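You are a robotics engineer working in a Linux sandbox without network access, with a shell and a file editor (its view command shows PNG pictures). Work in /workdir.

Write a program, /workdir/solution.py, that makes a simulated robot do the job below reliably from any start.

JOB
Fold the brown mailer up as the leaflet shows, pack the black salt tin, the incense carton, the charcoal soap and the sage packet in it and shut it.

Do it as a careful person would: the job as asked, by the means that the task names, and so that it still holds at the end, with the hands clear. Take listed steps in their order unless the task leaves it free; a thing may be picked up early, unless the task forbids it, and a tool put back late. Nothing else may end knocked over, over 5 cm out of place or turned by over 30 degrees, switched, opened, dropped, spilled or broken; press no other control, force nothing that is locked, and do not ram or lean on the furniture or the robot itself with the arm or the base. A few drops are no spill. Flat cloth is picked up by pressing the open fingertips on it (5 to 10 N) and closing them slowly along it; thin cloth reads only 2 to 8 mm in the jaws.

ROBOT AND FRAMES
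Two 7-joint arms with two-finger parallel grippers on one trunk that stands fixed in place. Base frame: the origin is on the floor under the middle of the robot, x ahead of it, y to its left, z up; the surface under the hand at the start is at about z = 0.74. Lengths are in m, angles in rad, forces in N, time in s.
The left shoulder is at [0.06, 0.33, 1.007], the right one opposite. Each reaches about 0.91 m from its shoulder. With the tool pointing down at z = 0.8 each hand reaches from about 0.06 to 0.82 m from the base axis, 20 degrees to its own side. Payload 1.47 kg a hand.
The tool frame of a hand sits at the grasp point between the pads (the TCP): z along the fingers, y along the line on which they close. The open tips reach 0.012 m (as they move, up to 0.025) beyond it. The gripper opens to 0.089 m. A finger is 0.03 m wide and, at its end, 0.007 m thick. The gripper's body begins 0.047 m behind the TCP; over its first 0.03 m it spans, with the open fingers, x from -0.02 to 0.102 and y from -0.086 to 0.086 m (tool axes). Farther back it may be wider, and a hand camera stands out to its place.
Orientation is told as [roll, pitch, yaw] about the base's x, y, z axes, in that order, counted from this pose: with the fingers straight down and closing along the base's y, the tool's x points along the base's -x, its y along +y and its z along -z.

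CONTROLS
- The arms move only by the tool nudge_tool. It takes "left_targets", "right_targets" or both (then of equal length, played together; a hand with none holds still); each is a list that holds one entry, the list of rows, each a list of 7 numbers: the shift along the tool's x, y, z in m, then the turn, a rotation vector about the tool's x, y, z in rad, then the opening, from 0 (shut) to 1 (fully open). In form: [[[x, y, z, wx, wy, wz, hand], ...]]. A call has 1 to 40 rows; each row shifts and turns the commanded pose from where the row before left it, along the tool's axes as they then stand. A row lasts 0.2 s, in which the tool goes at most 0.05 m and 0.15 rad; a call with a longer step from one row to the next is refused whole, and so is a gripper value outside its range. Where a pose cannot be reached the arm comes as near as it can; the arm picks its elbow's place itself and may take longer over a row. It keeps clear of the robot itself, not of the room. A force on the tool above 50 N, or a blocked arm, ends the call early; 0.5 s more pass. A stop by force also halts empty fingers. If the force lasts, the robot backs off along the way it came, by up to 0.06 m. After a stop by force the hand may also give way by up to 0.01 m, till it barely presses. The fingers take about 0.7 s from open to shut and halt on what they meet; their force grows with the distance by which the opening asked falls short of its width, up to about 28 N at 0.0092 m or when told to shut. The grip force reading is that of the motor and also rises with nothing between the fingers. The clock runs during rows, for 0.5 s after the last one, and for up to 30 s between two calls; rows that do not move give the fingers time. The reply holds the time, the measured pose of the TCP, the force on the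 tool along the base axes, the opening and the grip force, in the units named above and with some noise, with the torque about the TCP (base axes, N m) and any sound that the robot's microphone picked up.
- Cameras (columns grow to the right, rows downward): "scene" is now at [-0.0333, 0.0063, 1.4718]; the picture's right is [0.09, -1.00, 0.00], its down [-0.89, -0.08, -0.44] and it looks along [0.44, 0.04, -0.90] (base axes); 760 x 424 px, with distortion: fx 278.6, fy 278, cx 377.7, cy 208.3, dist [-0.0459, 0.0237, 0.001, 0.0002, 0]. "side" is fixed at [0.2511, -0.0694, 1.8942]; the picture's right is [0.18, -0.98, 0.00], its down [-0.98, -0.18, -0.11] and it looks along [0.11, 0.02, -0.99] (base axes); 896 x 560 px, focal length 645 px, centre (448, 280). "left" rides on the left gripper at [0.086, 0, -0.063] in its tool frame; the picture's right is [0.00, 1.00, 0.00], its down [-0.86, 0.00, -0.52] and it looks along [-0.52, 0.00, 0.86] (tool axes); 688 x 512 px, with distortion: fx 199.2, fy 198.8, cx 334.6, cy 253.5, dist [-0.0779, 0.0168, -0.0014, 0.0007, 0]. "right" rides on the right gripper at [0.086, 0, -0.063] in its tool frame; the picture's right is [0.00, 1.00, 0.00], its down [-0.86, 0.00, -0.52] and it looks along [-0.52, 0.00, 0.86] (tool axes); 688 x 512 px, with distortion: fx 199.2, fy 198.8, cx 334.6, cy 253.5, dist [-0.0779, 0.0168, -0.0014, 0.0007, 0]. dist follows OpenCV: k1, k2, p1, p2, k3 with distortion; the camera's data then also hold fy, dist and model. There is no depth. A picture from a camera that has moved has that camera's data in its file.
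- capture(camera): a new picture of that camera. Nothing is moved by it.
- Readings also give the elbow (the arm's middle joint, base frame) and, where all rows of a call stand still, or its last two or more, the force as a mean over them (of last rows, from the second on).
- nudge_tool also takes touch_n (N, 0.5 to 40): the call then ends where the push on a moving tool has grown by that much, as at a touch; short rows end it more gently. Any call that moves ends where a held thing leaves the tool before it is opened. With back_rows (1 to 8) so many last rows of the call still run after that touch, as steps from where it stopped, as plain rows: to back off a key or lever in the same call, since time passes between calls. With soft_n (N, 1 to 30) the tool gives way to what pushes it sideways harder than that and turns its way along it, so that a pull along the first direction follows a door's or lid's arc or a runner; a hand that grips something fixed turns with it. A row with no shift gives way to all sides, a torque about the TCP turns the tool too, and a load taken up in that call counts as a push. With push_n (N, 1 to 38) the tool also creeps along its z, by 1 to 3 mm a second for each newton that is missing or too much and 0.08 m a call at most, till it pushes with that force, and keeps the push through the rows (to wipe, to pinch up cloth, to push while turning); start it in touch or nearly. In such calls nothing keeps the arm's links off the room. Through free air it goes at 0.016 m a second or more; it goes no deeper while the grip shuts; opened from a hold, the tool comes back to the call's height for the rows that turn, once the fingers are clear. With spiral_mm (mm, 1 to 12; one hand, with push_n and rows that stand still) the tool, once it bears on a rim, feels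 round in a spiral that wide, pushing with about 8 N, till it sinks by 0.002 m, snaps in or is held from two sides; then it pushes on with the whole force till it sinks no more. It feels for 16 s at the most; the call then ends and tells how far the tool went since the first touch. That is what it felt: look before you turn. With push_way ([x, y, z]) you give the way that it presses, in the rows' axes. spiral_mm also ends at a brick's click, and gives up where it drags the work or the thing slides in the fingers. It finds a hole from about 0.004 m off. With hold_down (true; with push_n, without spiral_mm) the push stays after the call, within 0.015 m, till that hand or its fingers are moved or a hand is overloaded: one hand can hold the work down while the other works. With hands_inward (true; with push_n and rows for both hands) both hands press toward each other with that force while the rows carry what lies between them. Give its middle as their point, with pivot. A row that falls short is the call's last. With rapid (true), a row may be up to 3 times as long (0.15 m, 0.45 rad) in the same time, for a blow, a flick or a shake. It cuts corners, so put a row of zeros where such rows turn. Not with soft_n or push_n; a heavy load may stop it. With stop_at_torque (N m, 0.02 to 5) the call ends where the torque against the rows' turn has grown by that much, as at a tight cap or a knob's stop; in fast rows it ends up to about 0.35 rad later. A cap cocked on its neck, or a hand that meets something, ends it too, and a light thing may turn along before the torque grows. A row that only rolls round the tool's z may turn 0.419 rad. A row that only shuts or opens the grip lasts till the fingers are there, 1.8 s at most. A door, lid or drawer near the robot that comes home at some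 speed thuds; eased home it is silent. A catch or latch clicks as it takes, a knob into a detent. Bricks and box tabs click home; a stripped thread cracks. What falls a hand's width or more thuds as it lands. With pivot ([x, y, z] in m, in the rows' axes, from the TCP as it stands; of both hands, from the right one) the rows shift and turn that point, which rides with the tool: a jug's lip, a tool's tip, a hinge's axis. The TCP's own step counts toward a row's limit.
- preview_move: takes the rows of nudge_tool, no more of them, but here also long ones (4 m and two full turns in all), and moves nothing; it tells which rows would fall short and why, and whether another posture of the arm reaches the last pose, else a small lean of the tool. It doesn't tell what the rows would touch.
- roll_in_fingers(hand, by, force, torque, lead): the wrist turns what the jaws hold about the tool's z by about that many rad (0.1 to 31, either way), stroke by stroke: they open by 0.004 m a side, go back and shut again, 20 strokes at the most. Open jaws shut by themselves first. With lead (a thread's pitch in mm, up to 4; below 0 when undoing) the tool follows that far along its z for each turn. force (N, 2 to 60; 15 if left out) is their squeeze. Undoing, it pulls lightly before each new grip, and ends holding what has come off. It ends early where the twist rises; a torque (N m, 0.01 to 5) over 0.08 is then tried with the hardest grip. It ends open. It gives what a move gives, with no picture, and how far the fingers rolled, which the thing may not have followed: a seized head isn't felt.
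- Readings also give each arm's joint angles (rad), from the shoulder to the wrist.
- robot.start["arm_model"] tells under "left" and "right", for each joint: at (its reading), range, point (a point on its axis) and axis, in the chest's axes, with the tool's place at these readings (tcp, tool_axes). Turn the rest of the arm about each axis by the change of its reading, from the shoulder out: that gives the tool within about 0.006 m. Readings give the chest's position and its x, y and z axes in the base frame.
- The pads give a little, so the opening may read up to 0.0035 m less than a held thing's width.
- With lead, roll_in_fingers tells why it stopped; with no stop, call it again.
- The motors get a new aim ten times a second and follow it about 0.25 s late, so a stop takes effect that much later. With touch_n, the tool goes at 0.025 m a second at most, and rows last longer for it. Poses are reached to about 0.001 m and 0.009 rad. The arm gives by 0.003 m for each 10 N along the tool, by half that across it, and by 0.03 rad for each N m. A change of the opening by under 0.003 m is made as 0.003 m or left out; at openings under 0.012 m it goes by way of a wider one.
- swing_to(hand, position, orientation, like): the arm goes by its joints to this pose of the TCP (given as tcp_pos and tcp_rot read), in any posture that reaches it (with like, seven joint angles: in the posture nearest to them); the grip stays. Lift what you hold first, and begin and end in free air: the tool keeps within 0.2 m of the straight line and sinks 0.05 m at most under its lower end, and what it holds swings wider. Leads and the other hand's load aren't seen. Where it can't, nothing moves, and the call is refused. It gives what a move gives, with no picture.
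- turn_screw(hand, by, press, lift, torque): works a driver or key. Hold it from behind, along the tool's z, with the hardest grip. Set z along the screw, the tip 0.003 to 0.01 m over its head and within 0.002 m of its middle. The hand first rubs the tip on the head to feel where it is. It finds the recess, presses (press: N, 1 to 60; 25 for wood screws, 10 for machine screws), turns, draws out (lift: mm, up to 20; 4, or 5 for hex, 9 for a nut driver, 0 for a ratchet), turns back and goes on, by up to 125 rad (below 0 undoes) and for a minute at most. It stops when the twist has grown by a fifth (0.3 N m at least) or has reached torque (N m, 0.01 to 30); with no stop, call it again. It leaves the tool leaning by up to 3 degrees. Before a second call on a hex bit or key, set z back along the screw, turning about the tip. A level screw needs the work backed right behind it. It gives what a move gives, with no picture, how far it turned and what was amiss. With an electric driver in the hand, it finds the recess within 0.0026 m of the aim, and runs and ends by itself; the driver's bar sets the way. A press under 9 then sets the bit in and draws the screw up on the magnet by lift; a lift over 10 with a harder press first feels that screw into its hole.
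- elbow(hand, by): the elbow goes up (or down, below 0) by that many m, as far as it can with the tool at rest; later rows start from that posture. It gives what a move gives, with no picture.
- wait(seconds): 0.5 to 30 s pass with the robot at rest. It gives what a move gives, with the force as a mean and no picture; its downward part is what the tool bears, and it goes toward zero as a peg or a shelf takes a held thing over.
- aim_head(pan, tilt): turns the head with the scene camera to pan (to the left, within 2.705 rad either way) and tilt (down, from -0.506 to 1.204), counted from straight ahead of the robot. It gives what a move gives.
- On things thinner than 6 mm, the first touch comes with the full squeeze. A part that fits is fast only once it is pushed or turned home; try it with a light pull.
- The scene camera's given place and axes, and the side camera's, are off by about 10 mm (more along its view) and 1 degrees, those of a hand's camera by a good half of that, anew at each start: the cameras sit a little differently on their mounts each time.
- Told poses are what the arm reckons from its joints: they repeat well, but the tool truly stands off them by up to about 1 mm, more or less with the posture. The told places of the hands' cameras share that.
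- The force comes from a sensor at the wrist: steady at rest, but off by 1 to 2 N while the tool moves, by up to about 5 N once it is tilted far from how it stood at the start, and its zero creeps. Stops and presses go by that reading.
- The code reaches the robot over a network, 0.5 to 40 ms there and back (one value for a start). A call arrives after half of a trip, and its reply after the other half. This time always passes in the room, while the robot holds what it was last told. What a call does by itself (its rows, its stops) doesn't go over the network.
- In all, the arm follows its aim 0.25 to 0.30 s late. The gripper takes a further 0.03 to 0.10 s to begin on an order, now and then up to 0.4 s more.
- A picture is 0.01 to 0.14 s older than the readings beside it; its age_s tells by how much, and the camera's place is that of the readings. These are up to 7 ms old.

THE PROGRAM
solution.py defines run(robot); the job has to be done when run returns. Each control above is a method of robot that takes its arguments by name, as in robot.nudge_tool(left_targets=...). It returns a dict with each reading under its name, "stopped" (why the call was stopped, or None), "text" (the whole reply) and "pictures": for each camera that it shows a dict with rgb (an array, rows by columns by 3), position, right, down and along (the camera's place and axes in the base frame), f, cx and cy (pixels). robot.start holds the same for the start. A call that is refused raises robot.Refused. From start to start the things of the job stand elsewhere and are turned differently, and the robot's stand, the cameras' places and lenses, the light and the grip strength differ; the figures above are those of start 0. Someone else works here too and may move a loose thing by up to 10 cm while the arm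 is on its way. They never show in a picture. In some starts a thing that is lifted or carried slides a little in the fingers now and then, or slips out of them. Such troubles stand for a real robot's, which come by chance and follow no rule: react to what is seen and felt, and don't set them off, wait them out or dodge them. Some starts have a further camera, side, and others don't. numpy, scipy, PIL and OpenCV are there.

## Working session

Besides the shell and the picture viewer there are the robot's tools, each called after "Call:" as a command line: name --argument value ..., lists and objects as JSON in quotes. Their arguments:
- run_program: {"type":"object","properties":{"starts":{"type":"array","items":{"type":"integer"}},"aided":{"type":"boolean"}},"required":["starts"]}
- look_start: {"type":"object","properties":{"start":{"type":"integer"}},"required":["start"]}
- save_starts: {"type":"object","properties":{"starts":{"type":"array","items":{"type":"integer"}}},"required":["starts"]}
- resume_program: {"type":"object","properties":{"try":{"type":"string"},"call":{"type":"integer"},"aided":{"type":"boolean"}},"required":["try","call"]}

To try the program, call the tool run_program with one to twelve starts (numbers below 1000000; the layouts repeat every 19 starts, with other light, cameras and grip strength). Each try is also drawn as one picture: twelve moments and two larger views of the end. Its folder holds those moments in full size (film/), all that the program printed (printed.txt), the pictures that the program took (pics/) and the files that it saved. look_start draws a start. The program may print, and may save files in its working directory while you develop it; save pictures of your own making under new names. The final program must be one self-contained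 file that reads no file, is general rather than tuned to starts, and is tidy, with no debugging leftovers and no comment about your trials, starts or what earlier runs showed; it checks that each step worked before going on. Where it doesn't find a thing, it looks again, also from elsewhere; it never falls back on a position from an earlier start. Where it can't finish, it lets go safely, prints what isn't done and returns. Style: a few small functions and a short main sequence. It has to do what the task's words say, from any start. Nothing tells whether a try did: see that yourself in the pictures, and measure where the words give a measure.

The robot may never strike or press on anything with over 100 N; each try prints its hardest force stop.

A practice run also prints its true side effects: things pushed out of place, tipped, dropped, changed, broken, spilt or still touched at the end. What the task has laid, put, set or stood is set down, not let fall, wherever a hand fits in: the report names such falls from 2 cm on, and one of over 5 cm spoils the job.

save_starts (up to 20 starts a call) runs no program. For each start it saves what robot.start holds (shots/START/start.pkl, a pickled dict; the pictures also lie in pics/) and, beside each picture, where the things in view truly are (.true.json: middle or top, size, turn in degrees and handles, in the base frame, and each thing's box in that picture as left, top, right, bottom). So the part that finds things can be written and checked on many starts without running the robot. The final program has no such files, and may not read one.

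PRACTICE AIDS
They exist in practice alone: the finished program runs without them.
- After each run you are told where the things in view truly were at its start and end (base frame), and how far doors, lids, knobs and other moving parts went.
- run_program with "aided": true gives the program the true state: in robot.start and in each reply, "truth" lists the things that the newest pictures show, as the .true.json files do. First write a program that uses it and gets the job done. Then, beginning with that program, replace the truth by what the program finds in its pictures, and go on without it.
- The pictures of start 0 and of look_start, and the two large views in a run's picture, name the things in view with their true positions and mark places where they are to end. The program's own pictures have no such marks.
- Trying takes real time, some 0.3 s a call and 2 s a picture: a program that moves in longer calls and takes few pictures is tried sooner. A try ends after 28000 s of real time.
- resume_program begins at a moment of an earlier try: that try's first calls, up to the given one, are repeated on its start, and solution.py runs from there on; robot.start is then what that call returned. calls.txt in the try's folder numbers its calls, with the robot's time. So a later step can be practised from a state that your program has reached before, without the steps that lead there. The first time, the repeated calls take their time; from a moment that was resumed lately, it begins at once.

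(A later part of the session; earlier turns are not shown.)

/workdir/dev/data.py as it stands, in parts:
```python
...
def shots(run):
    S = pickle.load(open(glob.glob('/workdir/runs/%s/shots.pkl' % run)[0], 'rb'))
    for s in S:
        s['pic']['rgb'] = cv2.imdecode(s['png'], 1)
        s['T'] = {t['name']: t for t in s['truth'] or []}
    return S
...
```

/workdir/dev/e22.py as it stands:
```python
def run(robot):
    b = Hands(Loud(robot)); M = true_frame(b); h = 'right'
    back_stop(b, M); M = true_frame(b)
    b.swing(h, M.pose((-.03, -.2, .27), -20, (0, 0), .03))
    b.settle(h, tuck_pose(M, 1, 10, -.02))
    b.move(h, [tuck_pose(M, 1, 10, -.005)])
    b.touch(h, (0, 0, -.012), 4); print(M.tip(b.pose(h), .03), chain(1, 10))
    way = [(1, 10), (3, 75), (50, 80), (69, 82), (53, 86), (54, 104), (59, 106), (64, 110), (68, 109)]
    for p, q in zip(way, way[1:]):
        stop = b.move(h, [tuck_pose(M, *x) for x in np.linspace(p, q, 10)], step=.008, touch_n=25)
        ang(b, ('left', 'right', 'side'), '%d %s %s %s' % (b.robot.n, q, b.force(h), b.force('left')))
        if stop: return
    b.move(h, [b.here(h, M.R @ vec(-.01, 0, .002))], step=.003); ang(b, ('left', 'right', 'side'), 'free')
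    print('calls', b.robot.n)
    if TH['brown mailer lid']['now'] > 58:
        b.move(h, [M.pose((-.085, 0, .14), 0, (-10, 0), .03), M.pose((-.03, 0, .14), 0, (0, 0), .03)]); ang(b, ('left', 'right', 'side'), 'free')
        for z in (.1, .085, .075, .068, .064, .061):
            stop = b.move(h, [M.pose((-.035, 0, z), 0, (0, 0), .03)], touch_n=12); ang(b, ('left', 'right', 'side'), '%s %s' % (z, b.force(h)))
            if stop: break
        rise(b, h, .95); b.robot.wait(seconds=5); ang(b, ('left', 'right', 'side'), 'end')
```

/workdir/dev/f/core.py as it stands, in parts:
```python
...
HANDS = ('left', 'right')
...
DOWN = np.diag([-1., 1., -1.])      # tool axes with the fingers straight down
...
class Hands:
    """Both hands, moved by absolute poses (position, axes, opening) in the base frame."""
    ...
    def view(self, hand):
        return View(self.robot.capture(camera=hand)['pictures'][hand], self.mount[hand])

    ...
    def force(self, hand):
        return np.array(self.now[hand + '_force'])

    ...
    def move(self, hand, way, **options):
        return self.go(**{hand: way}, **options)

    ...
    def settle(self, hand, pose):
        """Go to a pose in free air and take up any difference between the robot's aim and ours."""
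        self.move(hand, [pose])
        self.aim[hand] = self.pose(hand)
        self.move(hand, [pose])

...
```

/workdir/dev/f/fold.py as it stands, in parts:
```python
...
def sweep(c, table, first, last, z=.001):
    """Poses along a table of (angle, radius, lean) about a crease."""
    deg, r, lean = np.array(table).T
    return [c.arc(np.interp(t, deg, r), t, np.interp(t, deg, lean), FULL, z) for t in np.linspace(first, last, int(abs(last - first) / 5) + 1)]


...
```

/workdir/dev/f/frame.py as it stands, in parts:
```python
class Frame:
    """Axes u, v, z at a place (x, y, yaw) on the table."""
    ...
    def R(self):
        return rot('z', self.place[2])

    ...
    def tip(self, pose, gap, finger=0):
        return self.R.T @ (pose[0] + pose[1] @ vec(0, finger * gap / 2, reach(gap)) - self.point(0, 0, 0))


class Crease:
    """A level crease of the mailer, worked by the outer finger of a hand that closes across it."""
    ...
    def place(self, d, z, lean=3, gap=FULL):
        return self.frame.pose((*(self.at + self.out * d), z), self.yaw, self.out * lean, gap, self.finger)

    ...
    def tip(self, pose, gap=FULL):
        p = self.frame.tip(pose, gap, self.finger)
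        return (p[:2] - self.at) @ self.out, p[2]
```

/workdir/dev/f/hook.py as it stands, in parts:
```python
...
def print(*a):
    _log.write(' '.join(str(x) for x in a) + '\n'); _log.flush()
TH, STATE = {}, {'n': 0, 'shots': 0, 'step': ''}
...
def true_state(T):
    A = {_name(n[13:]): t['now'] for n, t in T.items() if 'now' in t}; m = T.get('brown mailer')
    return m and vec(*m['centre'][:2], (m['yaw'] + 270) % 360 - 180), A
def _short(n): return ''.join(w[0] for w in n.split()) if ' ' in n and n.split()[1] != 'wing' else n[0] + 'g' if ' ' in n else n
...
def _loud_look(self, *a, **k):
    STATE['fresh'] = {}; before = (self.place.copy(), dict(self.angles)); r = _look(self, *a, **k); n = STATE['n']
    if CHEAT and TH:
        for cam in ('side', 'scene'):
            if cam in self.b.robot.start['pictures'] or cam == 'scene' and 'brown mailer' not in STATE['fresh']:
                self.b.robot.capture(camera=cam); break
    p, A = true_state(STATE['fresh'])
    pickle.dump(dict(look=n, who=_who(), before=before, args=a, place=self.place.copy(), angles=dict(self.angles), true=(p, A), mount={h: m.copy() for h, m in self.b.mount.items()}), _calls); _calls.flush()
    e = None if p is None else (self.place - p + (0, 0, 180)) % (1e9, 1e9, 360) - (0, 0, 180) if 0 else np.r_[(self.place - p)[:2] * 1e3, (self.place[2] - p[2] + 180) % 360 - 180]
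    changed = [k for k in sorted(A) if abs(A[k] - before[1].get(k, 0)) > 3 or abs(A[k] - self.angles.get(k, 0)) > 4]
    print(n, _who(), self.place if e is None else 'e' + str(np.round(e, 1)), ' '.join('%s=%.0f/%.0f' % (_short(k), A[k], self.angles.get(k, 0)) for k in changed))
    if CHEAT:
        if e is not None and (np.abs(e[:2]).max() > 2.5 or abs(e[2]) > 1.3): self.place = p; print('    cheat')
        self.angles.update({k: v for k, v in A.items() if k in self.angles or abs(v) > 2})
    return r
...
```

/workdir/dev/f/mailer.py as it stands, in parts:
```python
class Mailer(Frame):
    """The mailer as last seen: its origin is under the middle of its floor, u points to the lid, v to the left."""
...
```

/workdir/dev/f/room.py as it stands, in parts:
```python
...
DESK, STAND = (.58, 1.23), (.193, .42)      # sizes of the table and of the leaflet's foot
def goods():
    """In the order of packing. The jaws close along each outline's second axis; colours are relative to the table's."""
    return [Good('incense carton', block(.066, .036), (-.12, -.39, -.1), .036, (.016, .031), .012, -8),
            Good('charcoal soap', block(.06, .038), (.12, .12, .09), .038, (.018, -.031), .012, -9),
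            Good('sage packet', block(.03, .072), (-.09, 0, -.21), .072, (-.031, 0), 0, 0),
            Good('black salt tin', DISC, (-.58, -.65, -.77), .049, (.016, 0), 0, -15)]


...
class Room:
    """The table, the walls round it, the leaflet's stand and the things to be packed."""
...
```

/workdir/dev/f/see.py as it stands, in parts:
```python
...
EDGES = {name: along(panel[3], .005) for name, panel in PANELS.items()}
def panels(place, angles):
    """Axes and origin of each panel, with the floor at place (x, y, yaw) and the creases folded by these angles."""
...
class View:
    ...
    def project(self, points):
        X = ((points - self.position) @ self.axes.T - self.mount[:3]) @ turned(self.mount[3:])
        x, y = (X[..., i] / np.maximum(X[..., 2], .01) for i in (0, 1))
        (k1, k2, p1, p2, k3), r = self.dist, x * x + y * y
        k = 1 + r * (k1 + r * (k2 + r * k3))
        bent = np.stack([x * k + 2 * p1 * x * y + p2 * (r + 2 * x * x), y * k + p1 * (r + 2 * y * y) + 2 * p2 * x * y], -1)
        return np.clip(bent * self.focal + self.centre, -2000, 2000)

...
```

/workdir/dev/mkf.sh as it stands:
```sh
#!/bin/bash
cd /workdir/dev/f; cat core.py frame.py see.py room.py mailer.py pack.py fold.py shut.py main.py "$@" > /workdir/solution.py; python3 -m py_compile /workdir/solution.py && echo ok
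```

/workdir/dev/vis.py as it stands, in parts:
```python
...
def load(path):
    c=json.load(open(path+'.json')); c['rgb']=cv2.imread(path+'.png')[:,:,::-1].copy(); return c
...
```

```bash
cd /workdir
cat > dev/calls.py <<'E'
import pickle, sys, numpy as np
np.set_printoptions(suppress=True, precision=3, linewidth=220)
src=''.join(open('/workdir/dev/f/%s.py'%f).read() for f in 'core frame see'.split()); exec(src)
def stream(p):
    out=[]
    with open(p,'rb') as f:
        while True:
            try: out.append(pickle.load(f))
            except Exception: return out
def pose(c,h): return np.array(c[h+'_tcp_pos']), Rotation.from_euler('xyz', c[h+'_tcp_rot']).as_matrix() @ DOWN
if __name__=='__main__':
    run,a,b=sys.argv[1],int(sys.argv[2]),int(sys.argv[3]); hands=sys.argv[4] if len(sys.argv)>4 else 'lr'; M=Frame((0,0,0))
    for c in stream('/workdir/runs/%s/calls.pk'%run):
        if 'look' in c:
            if c['true'][0] is not None: M=Frame(c['true'][0])
            if a<=c['look']<=b: print('  look',c['look'],c['true'][0],{k:round(v) for k,v in c['true'][1].items() if abs(v)>2})
        elif a<=c['n']<=b:
            s='%d %s %s'%(c['n'],c['who'].split('/')[-1],c['call'][:2])
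            for h in HANDS:
                if h[0] in hands:
                    g=c[h+'_opening']; s+=' |%s tip%s g%.0f F%s'%(h[0],np.round(M.tip(pose(c,h),g)*1e3,1),g*1e3,np.round(M.R.T@c[h+'_force'],1))
                    if 'j' in hands: s+=' q'+str(np.round(c[h+'_joint angles'],2))
            print(s)
E
dev/py dev/calls.py 050_start10 71 81 lrj; dev/py dev/calls.py 050_start9 73 82 lr; dev/py dev/calls.py 050_start0 216 228 lj;  dev/py dev/calls.py 050_start9 198 210 lj
```

```text
72 slide nu |l tip[255.2   1.1 170. ] g0 F[-0.4 -0.2 -0.1] q[ 0.31 -0.32  0.56  2.42  0.19  1.02  2.31] |r tip[-89.8 -48.6 170.1] g0 F[-0.1 -0.   0.1] q[ 0.24 -0.05 -0.06  2.2  -0.    1.    1.76]
73 swing sw |l tip[255.2   0.6 169.5] g0 F[ 0.1 -0.   0.1] q[ 0.86 -0.28  0.04  2.43  0.01  0.99  2.46] |r tip[-89.7 -48.7 170. ] g0 F[-0.2 -0.1  0.2] q[ 0.24 -0.05 -0.06  2.2  -0.    1.    1.76]
74 swing sw |l tip[255.3   0.6 169.7] g0 F[ 0.1 -0.3  0.3] q[ 0.86 -0.27  0.04  2.42  0.01  1.    2.46] |r tip[-89.6 -48.7 170.1] g0 F[ 0.1 -0.   0.3] q[ 0.24 -0.05 -0.05  2.2  -0.    1.    1.76]
75 slide nu |l tip[255.6   0.8  19.5] g0 F[-0.2 -0.4 -0.1] q[ 0.83  0.06  0.07  2.59 -0.01  0.49  2.48] |r tip[-90.  -48.9  20.1] g0 F[-0.2  0.1 -0.1] q[ 0.23  0.23 -0.05  2.35  0.02  0.56  1.74]
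76 slide nu |l tip[255.    0.8   3.2] g0 F[0.3 0.3 1.1] q[ 0.83  0.11  0.07  2.59 -0.02  0.44  2.48] |r tip[-89.5 -48.2   3.5] g0 F[0.3 0.3 0.7] q[0.18 0.28 0.   2.35 0.   0.51 1.75]
77 slide nu |l tip[254.8   0.8   3. ] g0 F[1.1 0.8 6.7] q[ 0.83  0.12  0.07  2.59 -0.02  0.43  2.48] |r tip[-89.5 -49.1   3.2] g0 F[2.3 3.3 6.9] q[0.18 0.28 0.   2.35 0.   0.52 1.75]
78 slide nu |l tip[254.8   0.8   3. ] g0 F[2.2 1.  9.2] q[ 0.83  0.12  0.07  2.59 -0.02  0.43  2.48] |r tip[-89.5 -49.1   3.2] g0 F[2.6 3.8 9.2] q[0.18 0.28 0.   2.35 0.   0.52 1.75]
79 slide nu |l tip[254.7   0.8   3. ] g0 F[2.2 0.9 9.3] q[ 0.83  0.12  0.07  2.59 -0.02  0.43  2.48] |r tip[-89.5 -49.1   3.2] g0 F[2.7 3.8 9.3] q[0.18 0.28 0.   2.35 0.   0.52 1.75]
80 slide nu |l tip[ 278.9 -236.1    0.2] g0 F[-0.7  1.1  3.5] q[ 0.46  0.35 -0.09  2.26  0.07  0.55  1.88] |r tip[  5.4 -38.8   3.2] g0 F[-0.8  0.1  1.2] q[ 0.35  0.21  0.05  2.45 -0.02  0.48  1.98]
73 swing sw |l tip[ -0.9 195.6 169.9] g0 F[-0.2  0.3  0.1] |r tip[  -0.9 -194.1  169.5] g0 F[ 0.3  0.6 -0.1]
74 swing sw |l tip[ -0.7 195.6 170.2] g0 F[-0.3  0.3  0.1] |r tip[  -1.1 -194.1  169.5] g0 F[0.5 0.4 0.1]
75 slide nu |l tip[ -0.4 195.5  19.8] g0 F[ 0.1 -0.2  0.3] |r tip[  -0.8 -194.2   20. ] g0 F[ 0.3  0.5 -0.1]
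76 slide nu |l tip[ -0.9 195.4   2.8] g0 F[-1.   0.4  2.1] |r tip[  -1.3 -194.4    3.1] g0 F[0.2 0.4 1.5]
77 slide nu |l tip[ -0.1 195.5   2.7] g0 F[-3.3 -0.8  7.6] |r tip[  -1.1 -194.2    2.9] g0 F[-1.5 -0.9  7.9]
78 slide nu |l tip[ -0.1 195.5   2.7] g0 F[-3.2 -0.9  7.6] |r tip[  -1.  -194.2    2.9] g0 F[-1.9 -1.   8.4]
79 slide nu |l tip[ -0.1 195.5   2.6] g0 F[-3.8 -0.4 10.1] |r tip[  -1.  -194.2    2.9] g0 F[-1.9 -1.   8.4]
80 slide nu |l tip[ -7.9 225.3   3. ] g0 F[ 0.5 -2.3  6.6] |r tip[   4.2 -163.9    2.7] g0 F[-1.7 -3.7  9.9]
81 slide nu |l tip[-11.2 226.8 170.5] g0 F[-0.3 -0.1  0.1] |r tip[   2.5 -163.8  170.2] g0 F[0.7 0.3 0.1]
82 home nu |l tip[-43.9 291.4 199.8] g89 F[-0.3  0.2  0. ] |r tip[   2.7 -163.7  170.1] g0 F[ 0.3  0.1 -0.1]
  look 216 [ 0.379  0.113 -1.   ] {'tuck': 10, 'front': 78}
218 back_wall nu |l tip[251.7  -0.3  34.3] g89 F[0.1 0.  0.2] q[ 0.25  0.78  0.15  1.44 -0.08  1.04  1.96]
219 settle nu |l tip[252.2  -0.3   6.9] g89 F[ 0.  -0.1  0.3] q[ 0.26  0.82  0.14  1.44 -0.09  0.99  1.96]
220 settle nu |l tip[251.9  -0.2   6.4] g89 F[0.  0.  0.5] q[ 0.26  0.82  0.14  1.44 -0.09  0.99  1.96]
221 back_wall nu |l tip[238.3   0.6   5.8] g89 F[4.8 0.3 0.3] q[ 0.25  0.77  0.14  1.54 -0.08  0.93  1.96]
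222 back_wall nu |l tip[-158.8    2.   106.6] g89 F[-0.3 -0.4  0.9] q[ 0.48 -0.55  0.42  2.83  0.35  0.92  2.16]
223 back_wall nu |l tip[ 74.9   1.4 204.3] g89 F[0.1 0.2 0.4] q[0.22 0.12 0.24 1.91 0.07 1.32 2.  ]
224 rise nu |l tip[ 74.7   0.9 268.5] g89 F[-0.   0.4  0.4] q[0.22 0.08 0.24 1.76 0.07 1.5  2.  ]
225 home nu |l tip[ 74.9   0.7 268.4] g89 F[0.1 0.3 0.4] q[0.22 0.09 0.24 1.76 0.07 1.5  2.  ]
226 swing sw |l tip[-30.5 260.9 198.7] g89 F[-0.3 -0.   0.2] q[-0.14 -0.59 -0.01  2.62 -0.01  1.11  1.41]
  look 228 [ 0.378  0.113 -1.   ] {'back': 59, 'front': 78}
  look 198 [ 0.395  0.032 -1.   ] {'tuck': 11, 'front': 78}
200 back_wall nu |l tip[252.   -1.6  33.7] g89 F[-0.1  0.1  0.1] q[ 0.42  0.96  0.09  1.1  -0.04  1.17  2.03]
201 settle nu |l tip[251.7  -1.    4.8] g89 F[-0.   0.5  0.4] q[ 0.42  1.01  0.08  1.11 -0.04  1.12  2.03]
202 settle nu |l tip[253.   -1.2   7.3] g89 F[-0.1  0.2  0.2] q[ 0.42  1.02  0.08  1.08 -0.03  1.14  2.03]
203 back_wall nu |l tip[239.3  -1.3   8.3] g89 F[ 3.8 -0.2  0.1] q[ 0.42  0.95  0.08  1.2  -0.03  1.08  2.04]
204 back_wall nu |l tip[-157.9   -0.8  108.8] g89 F[ 0.6 -0.1  1.1] q[ 0.63 -0.23  0.36  2.59  0.2   0.83  2.4 ]
205 back_wall nu |l tip[ 77.2  -1.1 206.7] g89 F[0.1 0.1 0.4] q[0.43 0.31 0.17 1.66 0.07 1.37 2.12]
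206 rise nu |l tip[ 76.7  -1.1 267.7] g89 F[0.1 0.  0.2] q[0.43 0.28 0.17 1.51 0.08 1.54 2.14]
207 home nu |l tip[ 76.7  -1.2 268. ] g89 F[0.2 0.1 0.5] q[0.43 0.29 0.17 1.51 0.07 1.54 2.14]
208 swing sw |l tip[-28.4 260.2 200.1] g89 F[-0.   0.1  0.1] q[ 0.11 -0.52  0.01  2.57  0.01  1.1   1.66]
  look 210 [ 0.394  0.032 -1.   ] {'back': 77, 'front': 78, 'lid': 4}
```

View /workdir/runs/050_start10/film.png

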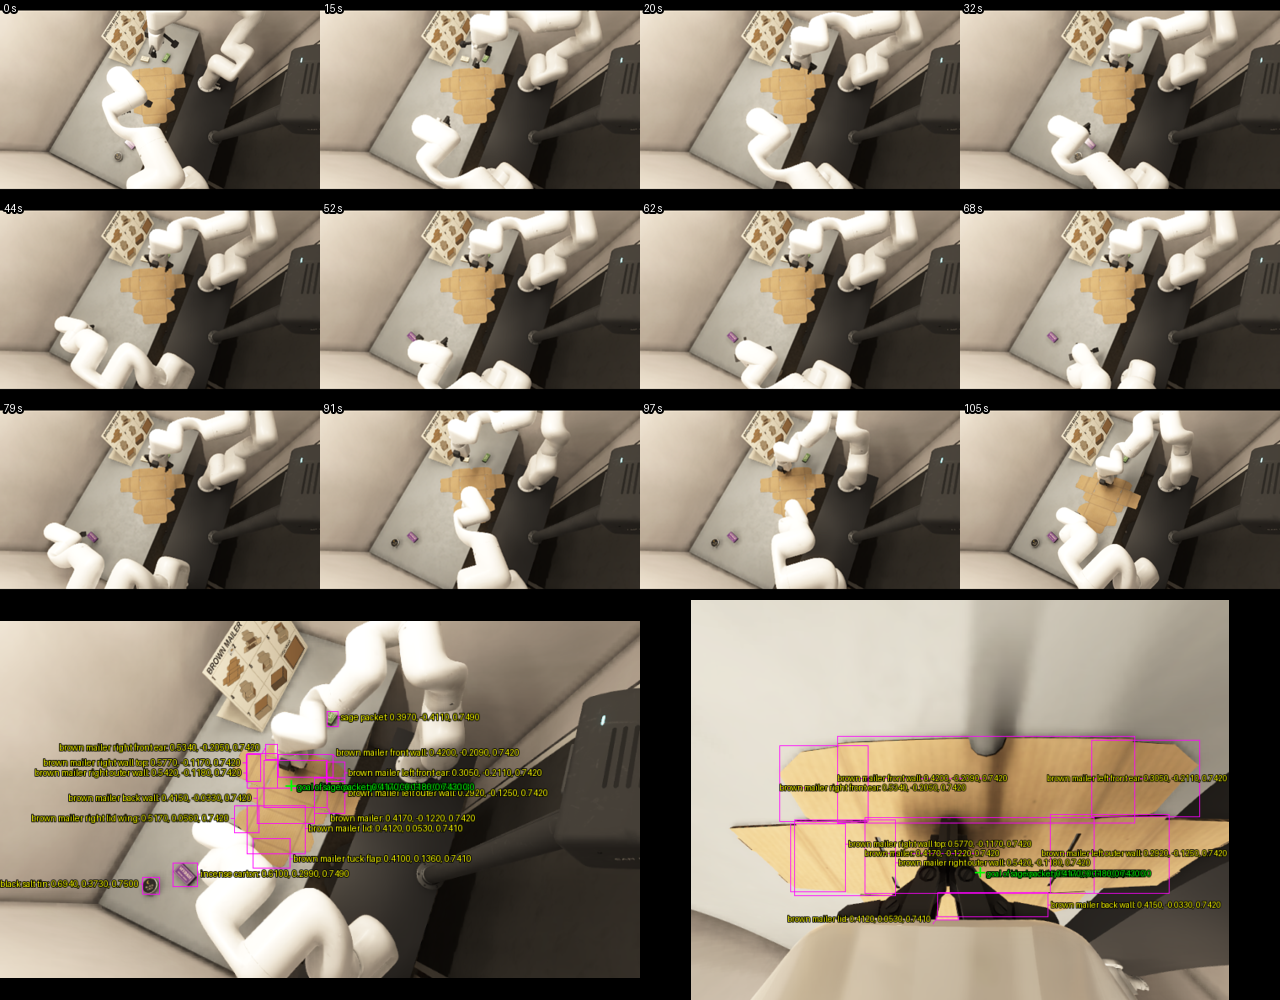

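```bash
cd /workdir; cat > dev/sh.py <<'E'
import sys
from calls import *
def load(run):
    S=stream('/workdir/runs/%s/shots.pk'%run)
    for s in S: s['pic']['rgb']=cv2.imdecode(s['png'],1)
    return S
def looks(run): return [c for c in stream('/workdir/runs/%s/calls.pk'%run) if 'look' in c]
def draw(im,view,place,angles,col,k=1):
    for n,(R,t) in panels(place,angles).items():
        P=view.project(EDGES[n][0]@R.T+t); cv2.polylines(im,[np.round(((P+.5)*k-.5)*16).astype(np.int32)],True,col,1,cv2.LINE_AA,4)
def tile(ims,n=2):
    ims=list(ims)
    while len(ims)%n: ims.append(np.zeros_like(ims[0]))
    return np.vstack([np.hstack(ims[i:i+n]) for i in range(0,len(ims),n)])
def save(im,p='/workdir/tmp/v.png'): cv2.imwrite(p,im[...,::-1])
if __name__=='__main__':
    ims=[]
    for a in sys.argv[1:]:
        run,ns=a.split(':'); S=load(run)
        for n in ns.split(','):
            for s in S:
                if s['n']==int(n):
                    im=s['pic']['rgb'].copy()
                    if im.shape[:2]!=(512,688): im=cv2.resize(im,(688,512))
                    cv2.putText(im,'%s %s %s'%(run,n,s['hand']),(5,18),0,.6,(255,0,0),2); ims.append(im)
    save(tile(ims,2 if len(ims)<=4 else 3))
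E
dev/py dev/sh.py 050_start0:227,228 050_start9:209,210
```

```text
(no output)
```

View /workdir/tmp/v.png

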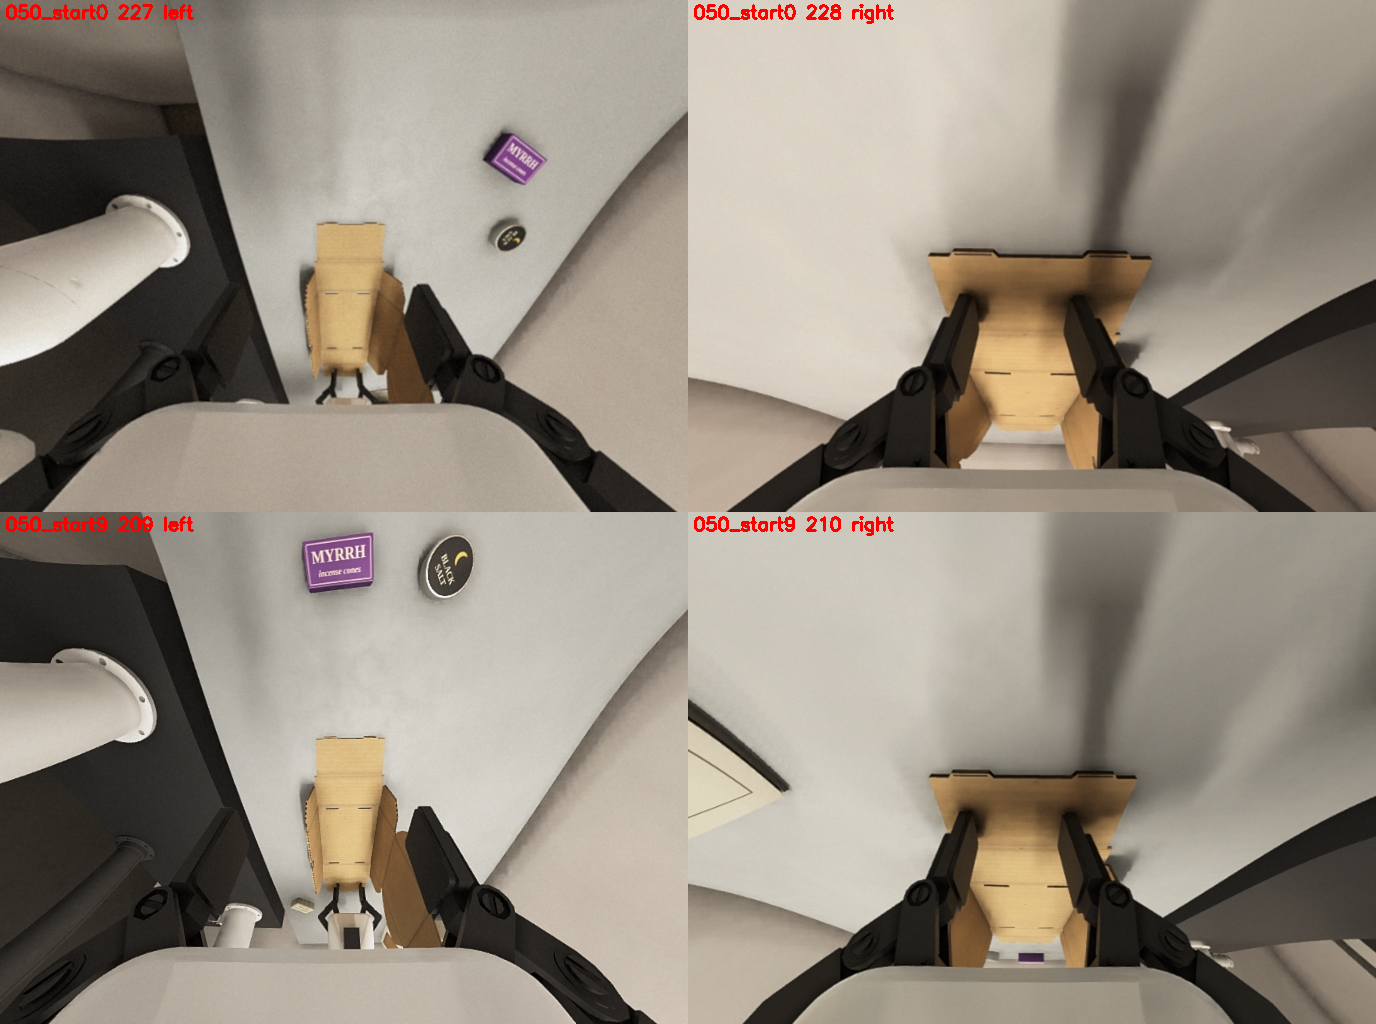

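```bash
cd /workdir; sed -n 214,226p runs/050_start0/calls.txt | cut -c1-150; grep -n "arm_model" dev/*.py | head; cat dev/dbg.py | head -60; cat dev/e22.py | head -30
```

```text
214 275.5 s nudge_tool
215 275.5 s capture
216 275.6 s capture
217 275.7 s capture
218 277.6 s nudge_tool
219 278.3 s nudge_tool
220 279.1 s nudge_tool
221 280.5 s nudge_tool
222 289.0 s nudge_tool
223 297.1 s nudge_tool
224 298.1 s nudge_tool
225 298.9 s nudge_tool
226 300.6 s swing_to
dev/core.py:80:        self.arm = {h: Arm(robot.start['arm_model'][h], chest) for h in HANDS}
dev/fake.py:20:        s.start=pickle.load(open('/workdir/shots/%d/start.pkl'%n,'rb')); s.A={h:Arm(s.start['arm_model'][h],np.array(s.start['chest position'])) for h in HANDS}
dev/kin.py:25:    m=pickle.load(open(f'/workdir/shots/{k}/start.pkl','rb'))['arm_model']
dev/simik.py:5:ARM={h:Arm(_s['arm_model'][h],np.array(_s['chest position'])) for h in HANDS}

import json, time
np.set_printoptions(suppress=True, precision=4, linewidth=200)
_joints = open('joints.txt', 'w')
_log = open('log.txt', 'w')
def print(*a):
    _log.write(' '.join(str(x) for x in a) + '\n'); _log.flush()
def st(b, h, tag=''):
    r = b.now
    extra = r['text'].split('chest axes')[1].split('\n')[1:]
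    extra = [e[:110] for e in extra if not e.startswith(('head pan', 'stops so')) and 'changed by as much' not in e]
    print(tag, h[0], np.array(r[h + '_tcp_pos']), 'err', np.round(1000*(np.array(r[h + '_tcp_pos'])-b.aim[h][0]),1), 'F', r[h + '_force'], 'op', r[h + '_opening'], 'ely', r[h + '_elbow'][1], 'j7', r[h+"_joint angles"][6])
TH = {}
def ang(b, cams=('side', 'scene'), tag=''):
    th = {}
    for c in cams:
        r = b.robot.capture(camera=c)
        for t in r.get('truth') or []: th[t['name']] = t
    TH.update(th)
    short = lambda n: ''.join(w[0] for w in n.replace('brown mailer ', '').split())
    m = th.get('brown mailer', {})
    for w, e in (('back', 'back'), ('front', 'front')):
        for s in ('left', 'right'):
            t = th.get('brown mailer %s %s ear' % (s, e))
            if t and 'brown mailer %s wall' % w not in th and abs(t['axis'][2]) > .01:
                a = np.array(t['axis']) * np.sign(t['axis'][2])
                th['brown mailer %s wall' % w] = {'now': round(np.degrees(np.arctan2(a[2], a[0] * (1 if w == 'back' else -1))), 1)}
    print(tag, 'M', m.get('centre'), m.get('yaw'), m.get('tilt'), ' '.join('%s=%g' % (short(n), t['now']) for n, t in sorted(th.items()) if abs(t.get('now', 0)) > .25))
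    return th
def true_frame(b):
    th = ang(b, ('side', 'scene'), 'frame')
    m = th['brown mailer']
    return Frame((m['centre'][0], m['centre'][1], .74), m['yaw'] + 90)
class Loud:
    def __init__(self, robot):
        self.robot, self.start, self.n = robot, robot.start, 0
    def __getattr__(self, name):
        def call(**k):
            self.n += 1
            r = getattr(self.robot, name)(**k)
            if name != 'capture' and 'chest axes' in r['text']:
                _joints.write(json.dumps({'n': self.n, 'call': name, **{k: v for k, v in r.items() if k.startswith(('left', 'right', 'time'))}}) + '\n'); _joints.flush()
                for e in r['text'].split('chest axes')[1].split('\n')[1:]:
                    if not e.startswith(('head pan', 'stops so')) and 'changed by as much' not in e: print('  #%d %s: %s' % (self.n, name[:5], e[:260]))
            return r
        return call
_go = Hands.go
def _loud_go(self, *a, **k):
    r = _go(self, *a, **k)
    if r and 'limit' in self.now['stopped']: raise RuntimeError(self.now['stopped'])
    for h in HANDS:
        if k.get(h):
            e = 1000 * (self.pose(h)[0] - self.aim[h][0])
            if np.abs(e).max() > 6 and np.abs(self.force(h)).max() < 3: print('  SHORT', h, self.pose(h)[0], np.round(e, 1), self.now[h + '_joint angles'], self.now['stopped'])
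    return r
Hands.go = _loud_go
import pickle
_shots = []
def shot(b, hand, tag=''):
    r = b.robot.capture(camera=hand)
def run(robot):
    b = Hands(Loud(robot)); M = true_frame(b); h = 'right'
    back_stop(b, M); M = true_frame(b)
    b.swing(h, M.pose((-.03, -.2, .27), -20, (0, 0), .03))
    b.settle(h, tuck_pose(M, 1, 10, -.02))
    b.move(h, [tuck_pose(M, 1, 10, -.005)])
    b.touch(h, (0, 0, -.012), 4); print(M.tip(b.pose(h), .03), chain(1, 10))
    way = [(1, 10), (3, 75), (50, 80), (69, 82), (53, 86), (54, 104), (59, 106), (64, 110), (68, 109)]
    for p, q in zip(way, way[1:]):
        stop = b.move(h, [tuck_pose(M, *x) for x in np.linspace(p, q, 10)], step=.008, touch_n=25)
        ang(b, ('left', 'right', 'side'), '%d %s %s %s' % (b.robot.n, q, b.force(h), b.force('left')))
        if stop: return
    b.move(h, [b.here(h, M.R @ vec(-.01, 0, .002))], step=.003); ang(b, ('left', 'right', 'side'), 'free')
    print('calls', b.robot.n)
    if TH['brown mailer lid']['now'] > 58:
        b.move(h, [M.pose((-.085, 0, .14), 0, (-10, 0), .03), M.pose((-.03, 0, .14), 0, (0, 0), .03)]); ang(b, ('left', 'right', 'side'), 'free')
        for z in (.1, .085, .075, .068, .064, .061):
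            stop = b.move(h, [M.pose((-.035, 0, z), 0, (0, 0), .03)], touch_n=12); ang(b, ('left', 'right', 'side'), '%s %s' % (z, b.force(h)))
            if stop: break
        rise(b, h, .95); b.robot.wait(seconds=5); ang(b, ('left', 'right', 'side'), 'end')
```

```bash
cd /workdir; cat >> dev/f/hook.py <<'E'
def ang(b, tag='', cams=('side',)):
    STATE['fresh'] = {}
    for c in cams:
        b.robot.capture(camera=c if c in b.robot.start['pictures'] or c in HANDS else 'scene')
    p, A = true_state(STATE['fresh'])
    for w, e in (('back', 1), ('front', -1)):
        for s in HANDS:
            t = STATE['fresh'].get('brown mailer %s %s ear' % (s, w))
            if t and w not in A and abs(t['axis'][2]) > .01:
                a = np.array(t['axis']) * np.sign(t['axis'][2]); A[w] = np.degrees(np.arctan2(a[2], a[0] * e))
    print(STATE['n'], tag, p, ' '.join('%s=%.0f' % (_short(k), A[k]) for k in sorted(A) if abs(A[k]) > 1.5))
    return p, A
def resume(robot):
    b = Hands(robot); S = RESUME; STATE['n'] = S['n']
    for h in HANDS: b.mount[h][:] = S['mount'][h]; b.arm[h].wide = S['wide'][h]
    M = Mailer(b, S['place']); M.angles = dict(S['angles']); room = None
    if S.get('room'):
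        room = Room.__new__(Room); room.desk, room.stand = map(np.array, S['room'][:2]); room.front = room.desk[0] - DESK[0] / 2; room.goods = goods(); STATE['room'] = room
        for g, p in zip(room.goods, S['room'][2]): g.place = None if p is None else np.array(p)
    return b, M, room
_rinit = Room.__init__
def _room(self, *a): STATE['room'] = self; _rinit(self, *a)
Room.__init__ = _room
E
python3 - <<'E'
p='/workdir/dev/f/hook.py'; s=open(p).read()
s=s.replace("mount={h: m.copy() for h, m in self.b.mount.items()}), _calls)","mount={h: m.copy() for h, m in self.b.mount.items()},\n        wide={h: self.b.arm[h].wide for h in HANDS}, room='room' in STATE and (STATE['room'].desk, STATE['room'].stand, [g.place for g in STATE['room'].goods])), _calls)")
s=s.replace("self.b.robot.capture(camera=cam); break","self.b.robot.capture(camera=cam); break")
open(p,'w').write(s)
E
cat > dev/res.py <<'E'
"""res.py RUN N [fit] -> dev/f/state.py with the state at the last look up to call N"""
from calls import *
run,n=sys.argv[1],int(sys.argv[2]); L=[c for c in stream('/workdir/runs/%s/calls.pk'%run) if 'look' in c and c['look']<=n]
A={}
for c in L: A.update({k:v for k,v in c['true'][1].items() if abs(v)>2 or k in A})
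c=L[-1]; li=lambda x:None if x is None else np.round(x,5).tolist()
fit=len(sys.argv)>3
S=dict(n=n,mount={h:li(m) for h,m in c['mount'].items()},wide={h:float(c.get('wide',{}).get(h,.45)) for h in HANDS},place=li(c['place'] if fit or c['true'][0] is None else c['true'][0]),
  angles={k:float(v) for k,v in (c['angles'] if fit else {**c['angles'],**A}).items()},room=c.get('room') and (li(c['room'][0]),li(c['room'][1]),[li(p) for p in c['room'][2]]))
open('/workdir/dev/f/state.py','w').write('RESUME = %r\n'%S); print(c['look'],c['who'],S['place'],{k:round(v) for k,v in S['angles'].items()})
E
cat > dev/f/e.py <<'E'
def run(robot):
    b, M, room = resume(robot)
    c = Crease(M, (.0563, 0), (1, 0), -90)
    b.move('left', [c.place(.24, .03, 6)])
    b.settle('left', c.place(.24, .002, 6))
    table = [(0, .224, 6), (10, .222, 8), (30, .218, 15), (50, .213, 15), (80, .201, 12), (110, .199, 5), (180, .199, 5)]
    b.move('left', sweep(c, table, 0, 0), step=.005); ang(b, 0)
    ts = (0, 10, 30, 50, 80, 100, 110, 120, 130, 140, 149)
    for p, q in zip(ts, ts[1:]):
        b.move('left', sweep(c, table, p, q), step=.02); ang(b, '%s %s %s' % (q, b.force('left'), b.force('right')), ('side', 'left'))
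    b.move('left', sweep(c, table, 149, 149) * 25 + sweep(c, table, 149, 72), step=.02); ang(b)
E
dev/py dev/res.py 050_start0 217; dev/mkf.sh hook.py state.py e.py
cat > dev/l.sh <<'E'
#!/bin/bash
cd /workdir/runs; n=$(ls -d [0-9]* | sort | tail -1 | cut -d_ -f1); for d in ${1:-$n}_*; do echo "== $d"; cut -c1-${W:-200} $d/log.txt | grep -v "${V:-held thing left}" | tail -${T:-200}; done
E
chmod +x dev/l.sh
```

```text
216 fold_up/back_wall/hold [0.379, 0.113, -1.0] {'front': 78, 'left front ear': -3, 'right front ear': 3, 'tuck': 10}
ok
```

Call:
resume_program --try "050_start0" --call 217 --aided true

```text
start 0: the program ran to its end; ended at 306 s after 38 calls; force stops 0; side effects: order box right inner is still touched; picture: runs/051_start0/film.png
truly, at the start (base frame, m): brown mailer middle [0.389, -0.002, 0.741], turned -90.0 degrees; black salt tin middle [0.355, 0.302, 0.749], turned -117.0 degrees; brown mailer inside top [0.393, -0.002, 0.743], turned -90.0 degrees; incense carton middle [0.323, 0.426, 0.749], turned -26.0 degrees; charcoal soap middle [0.357, -0.302, 0.749], turned -95.0 degrees; sage packet middle [0.313, -0.397, 0.749], turned 138.0 degrees; leaflet middle [0.595, -0.393, 0.873], turned -77.0 degrees; brown mailer right lid wing middle [0.563, -0.107, 0.741], turned to 0.0 degrees (shut 90.0, open 0.0); brown mailer right back ear middle [0.475, -0.117, 0.741], turned to 0.0 degrees (shut 90.0, open 0.0); brown mailer right inner wall middle [0.389, -0.196, 0.741], turned to 0.0 degrees (shut 90.0, open 0.0); brown mailer right wall top middle [0.389, -0.162, 0.741], turned to 0.0 degrees (shut 90.0, open 0.0); brown mailer left inner wall middle [0.389, 0.192, 0.741], turned to 0.0 degrees (shut 90.0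, open 0.0); brown mailer left wall top middle [0.389, 0.158, 0.741], turned to 0.0 degrees (shut 90.0, open 0.0); brown mailer left outer wall middle [0.389, 0.123, 0.741], turned to -0.0 degrees (shut 90.0, open 0.0); brown mailer right outer wall middle [0.389, -0.127, 0.741], turned to -0.0 degrees (shut 90.0, open 0.0); brown mailer left back ear middle [0.475, 0.113, 0.741], turned to 0.0 degrees (shut 90.0, open 0.0)
truly, at the end (base frame, m): brown mailer middle [0.378, 0.113, 0.742], turned -91.0 degrees; black salt tin middle [0.63, 0.319, 0.75], turned -116.0 degrees; brown mailer inside top [0.382, 0.113, 0.743], turned -91.0 degrees; incense carton middle [0.591, 0.43, 0.749], turned -26.0 degrees; charcoal soap middle [0.357, -0.302, 0.749], turned -95.0 degrees; sage packet middle [0.313, -0.397, 0.749], turned 138.0 degrees; brown mailer tuck flap middle [0.465, 0.112, 0.934], turned to 10.3 degrees (shut 90.0, open 0.0); brown mailer right inner wall middle [0.375, -0.081, 0.741], turned to 0.3 degrees (shut 90.0, open 0.0); brown mailer right wall top middle [0.375, -0.047, 0.741], turned to -0.3 degrees (shut 90.0, open 0.0); brown mailer right outer wall middle [0.376, -0.012, 0.742], turned to 0.0 degrees (shut 90.0, open 0.0); brown mailer right back ear middle [0.447, -0.003, 0.768], turned to 0.1 degrees (shut 90.0, open 0.0); brown mailer right front ear middle [0.313, -0.001, 0.771], turned to -1.1 degrees (shut 90.0, open 0.0); brown mailer lid middle [0.467, 0.112, 0.851], turned to 27.1 degrees (shut 90.0, open 0.0); brown mailer right lid wing middle [0.465, 0.007, 0.852], turned to 0.2 degrees (shut 90.0, open 0.0); brown mailer left lid wing middle [0.468, 0.217, 0.852], turned to 0.1 degrees (shut 90.0, open 0.0); brown mailer back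 wall middle [0.449, 0.112, 0.769], turned to 60.9 degrees (shut 90.0, open 0.0)
truly, parts that move: brown mailer right lid wing turns from 90 (shut) to 0 (open) degrees: 0 at the start, 0 to 0.2 on the way, 0.2 at the end; brown mailer right back ear turns from 90 (shut) to 0 (open) degrees: 0 at the start, 0 to 0.1 on the way, 0.1 at the end; brown mailer right inner wall turns from 90 (shut) to 0 (open) degrees: 0 at the start, 0 to 0.3 on the way, 0.3 at the end; brown mailer right wall top turns from 90 (shut) to 0 (open) degrees: 0 at the start, -0.3 to 0 on the way, -0.3 at the end; brown mailer left inner wall turns from 90 (shut) to 0 (open) degrees: 0 at the start, 0 to 0.1 on the way, 0 at the end; brown mailer left wall top turns from 90 (shut) to 0 (open) degrees: 0 at the start, 0 to 0 on the way, -0 at the end; brown mailer left outer wall turns from 90 (shut) to 0 (open) degrees: -0 at the start, -0 to -0 on the way, 0 at the end; brown mailer right outer wall turns from 90 (shut) to 0 (open) degrees: -0 at the start, -0 to 0.5 on the way, 0 at the end
```

```bash
cd /workdir; dev/l.sh
```

```text
== 051_start0
222 0 [ 0.378  0.113 -1.   ] front=78 tuck=10
225 10 [3.2 0.9 0.3] [-3.8 -1.2 34.8] [ 0.378  0.113 -1.   ] back=5 front=78 lid=6 tuck=13
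228 30 [ 2.5  1.3 -0.4] [-3.6 -0.8 34.4] [ 0.378  0.113 -1.   ] back=17 front=78 lid=15 tuck=17
231 50 [1.8 0.7 0.6] [-3.7 -1.1 34.6] [ 0.378  0.113 -1.   ] back=29 front=78 lid=24 tuck=17
234 80 [1.5 0.  0.4] [-3.6 -0.9 34.7] [ 0.378  0.113 -1.   ] back=44 front=78 lid=45 tuck=16
237 100 [ 0.5 -0.4  1.4] [-4.  -1.3 34.9] [ 0.378  0.113 -1.   ] back=63 front=78 lid=48 tuck=15
240 110 [ 1.1 -0.1  0.7] [-3.8 -1.3 34.7] [ 0.378  0.113 -1.   ] back=71 front=78 lid=50 tuck=14
243 120 [ 0.6 -0.5  0.9] [-3.6 -0.9 34.1] [ 0.378  0.113 -1.   ] back=81 front=78 lid=50 tuck=14
246 130 [0.7 0.4 0.8] [-3.6 -1.  34.3] [ 0.378  0.113 -1.   ] back=92 front=78 lid=50 tuck=14
249 140 [ 0.3 -0.7  1.3] [-3.6 -1.1 34.5] [ 0.378  0.113 -1.   ] back=101 front=78 lid=50 tuck=14
252 149 [ 0.3 -0.2  1.4] [-3.7 -1.1 34.4] [ 0.378  0.113 -1.   ] back=111 front=78 lid=50 tuck=14
255  [ 0.378  0.113 -1.   ] back=61 front=78 lid=27 tuck=10
```

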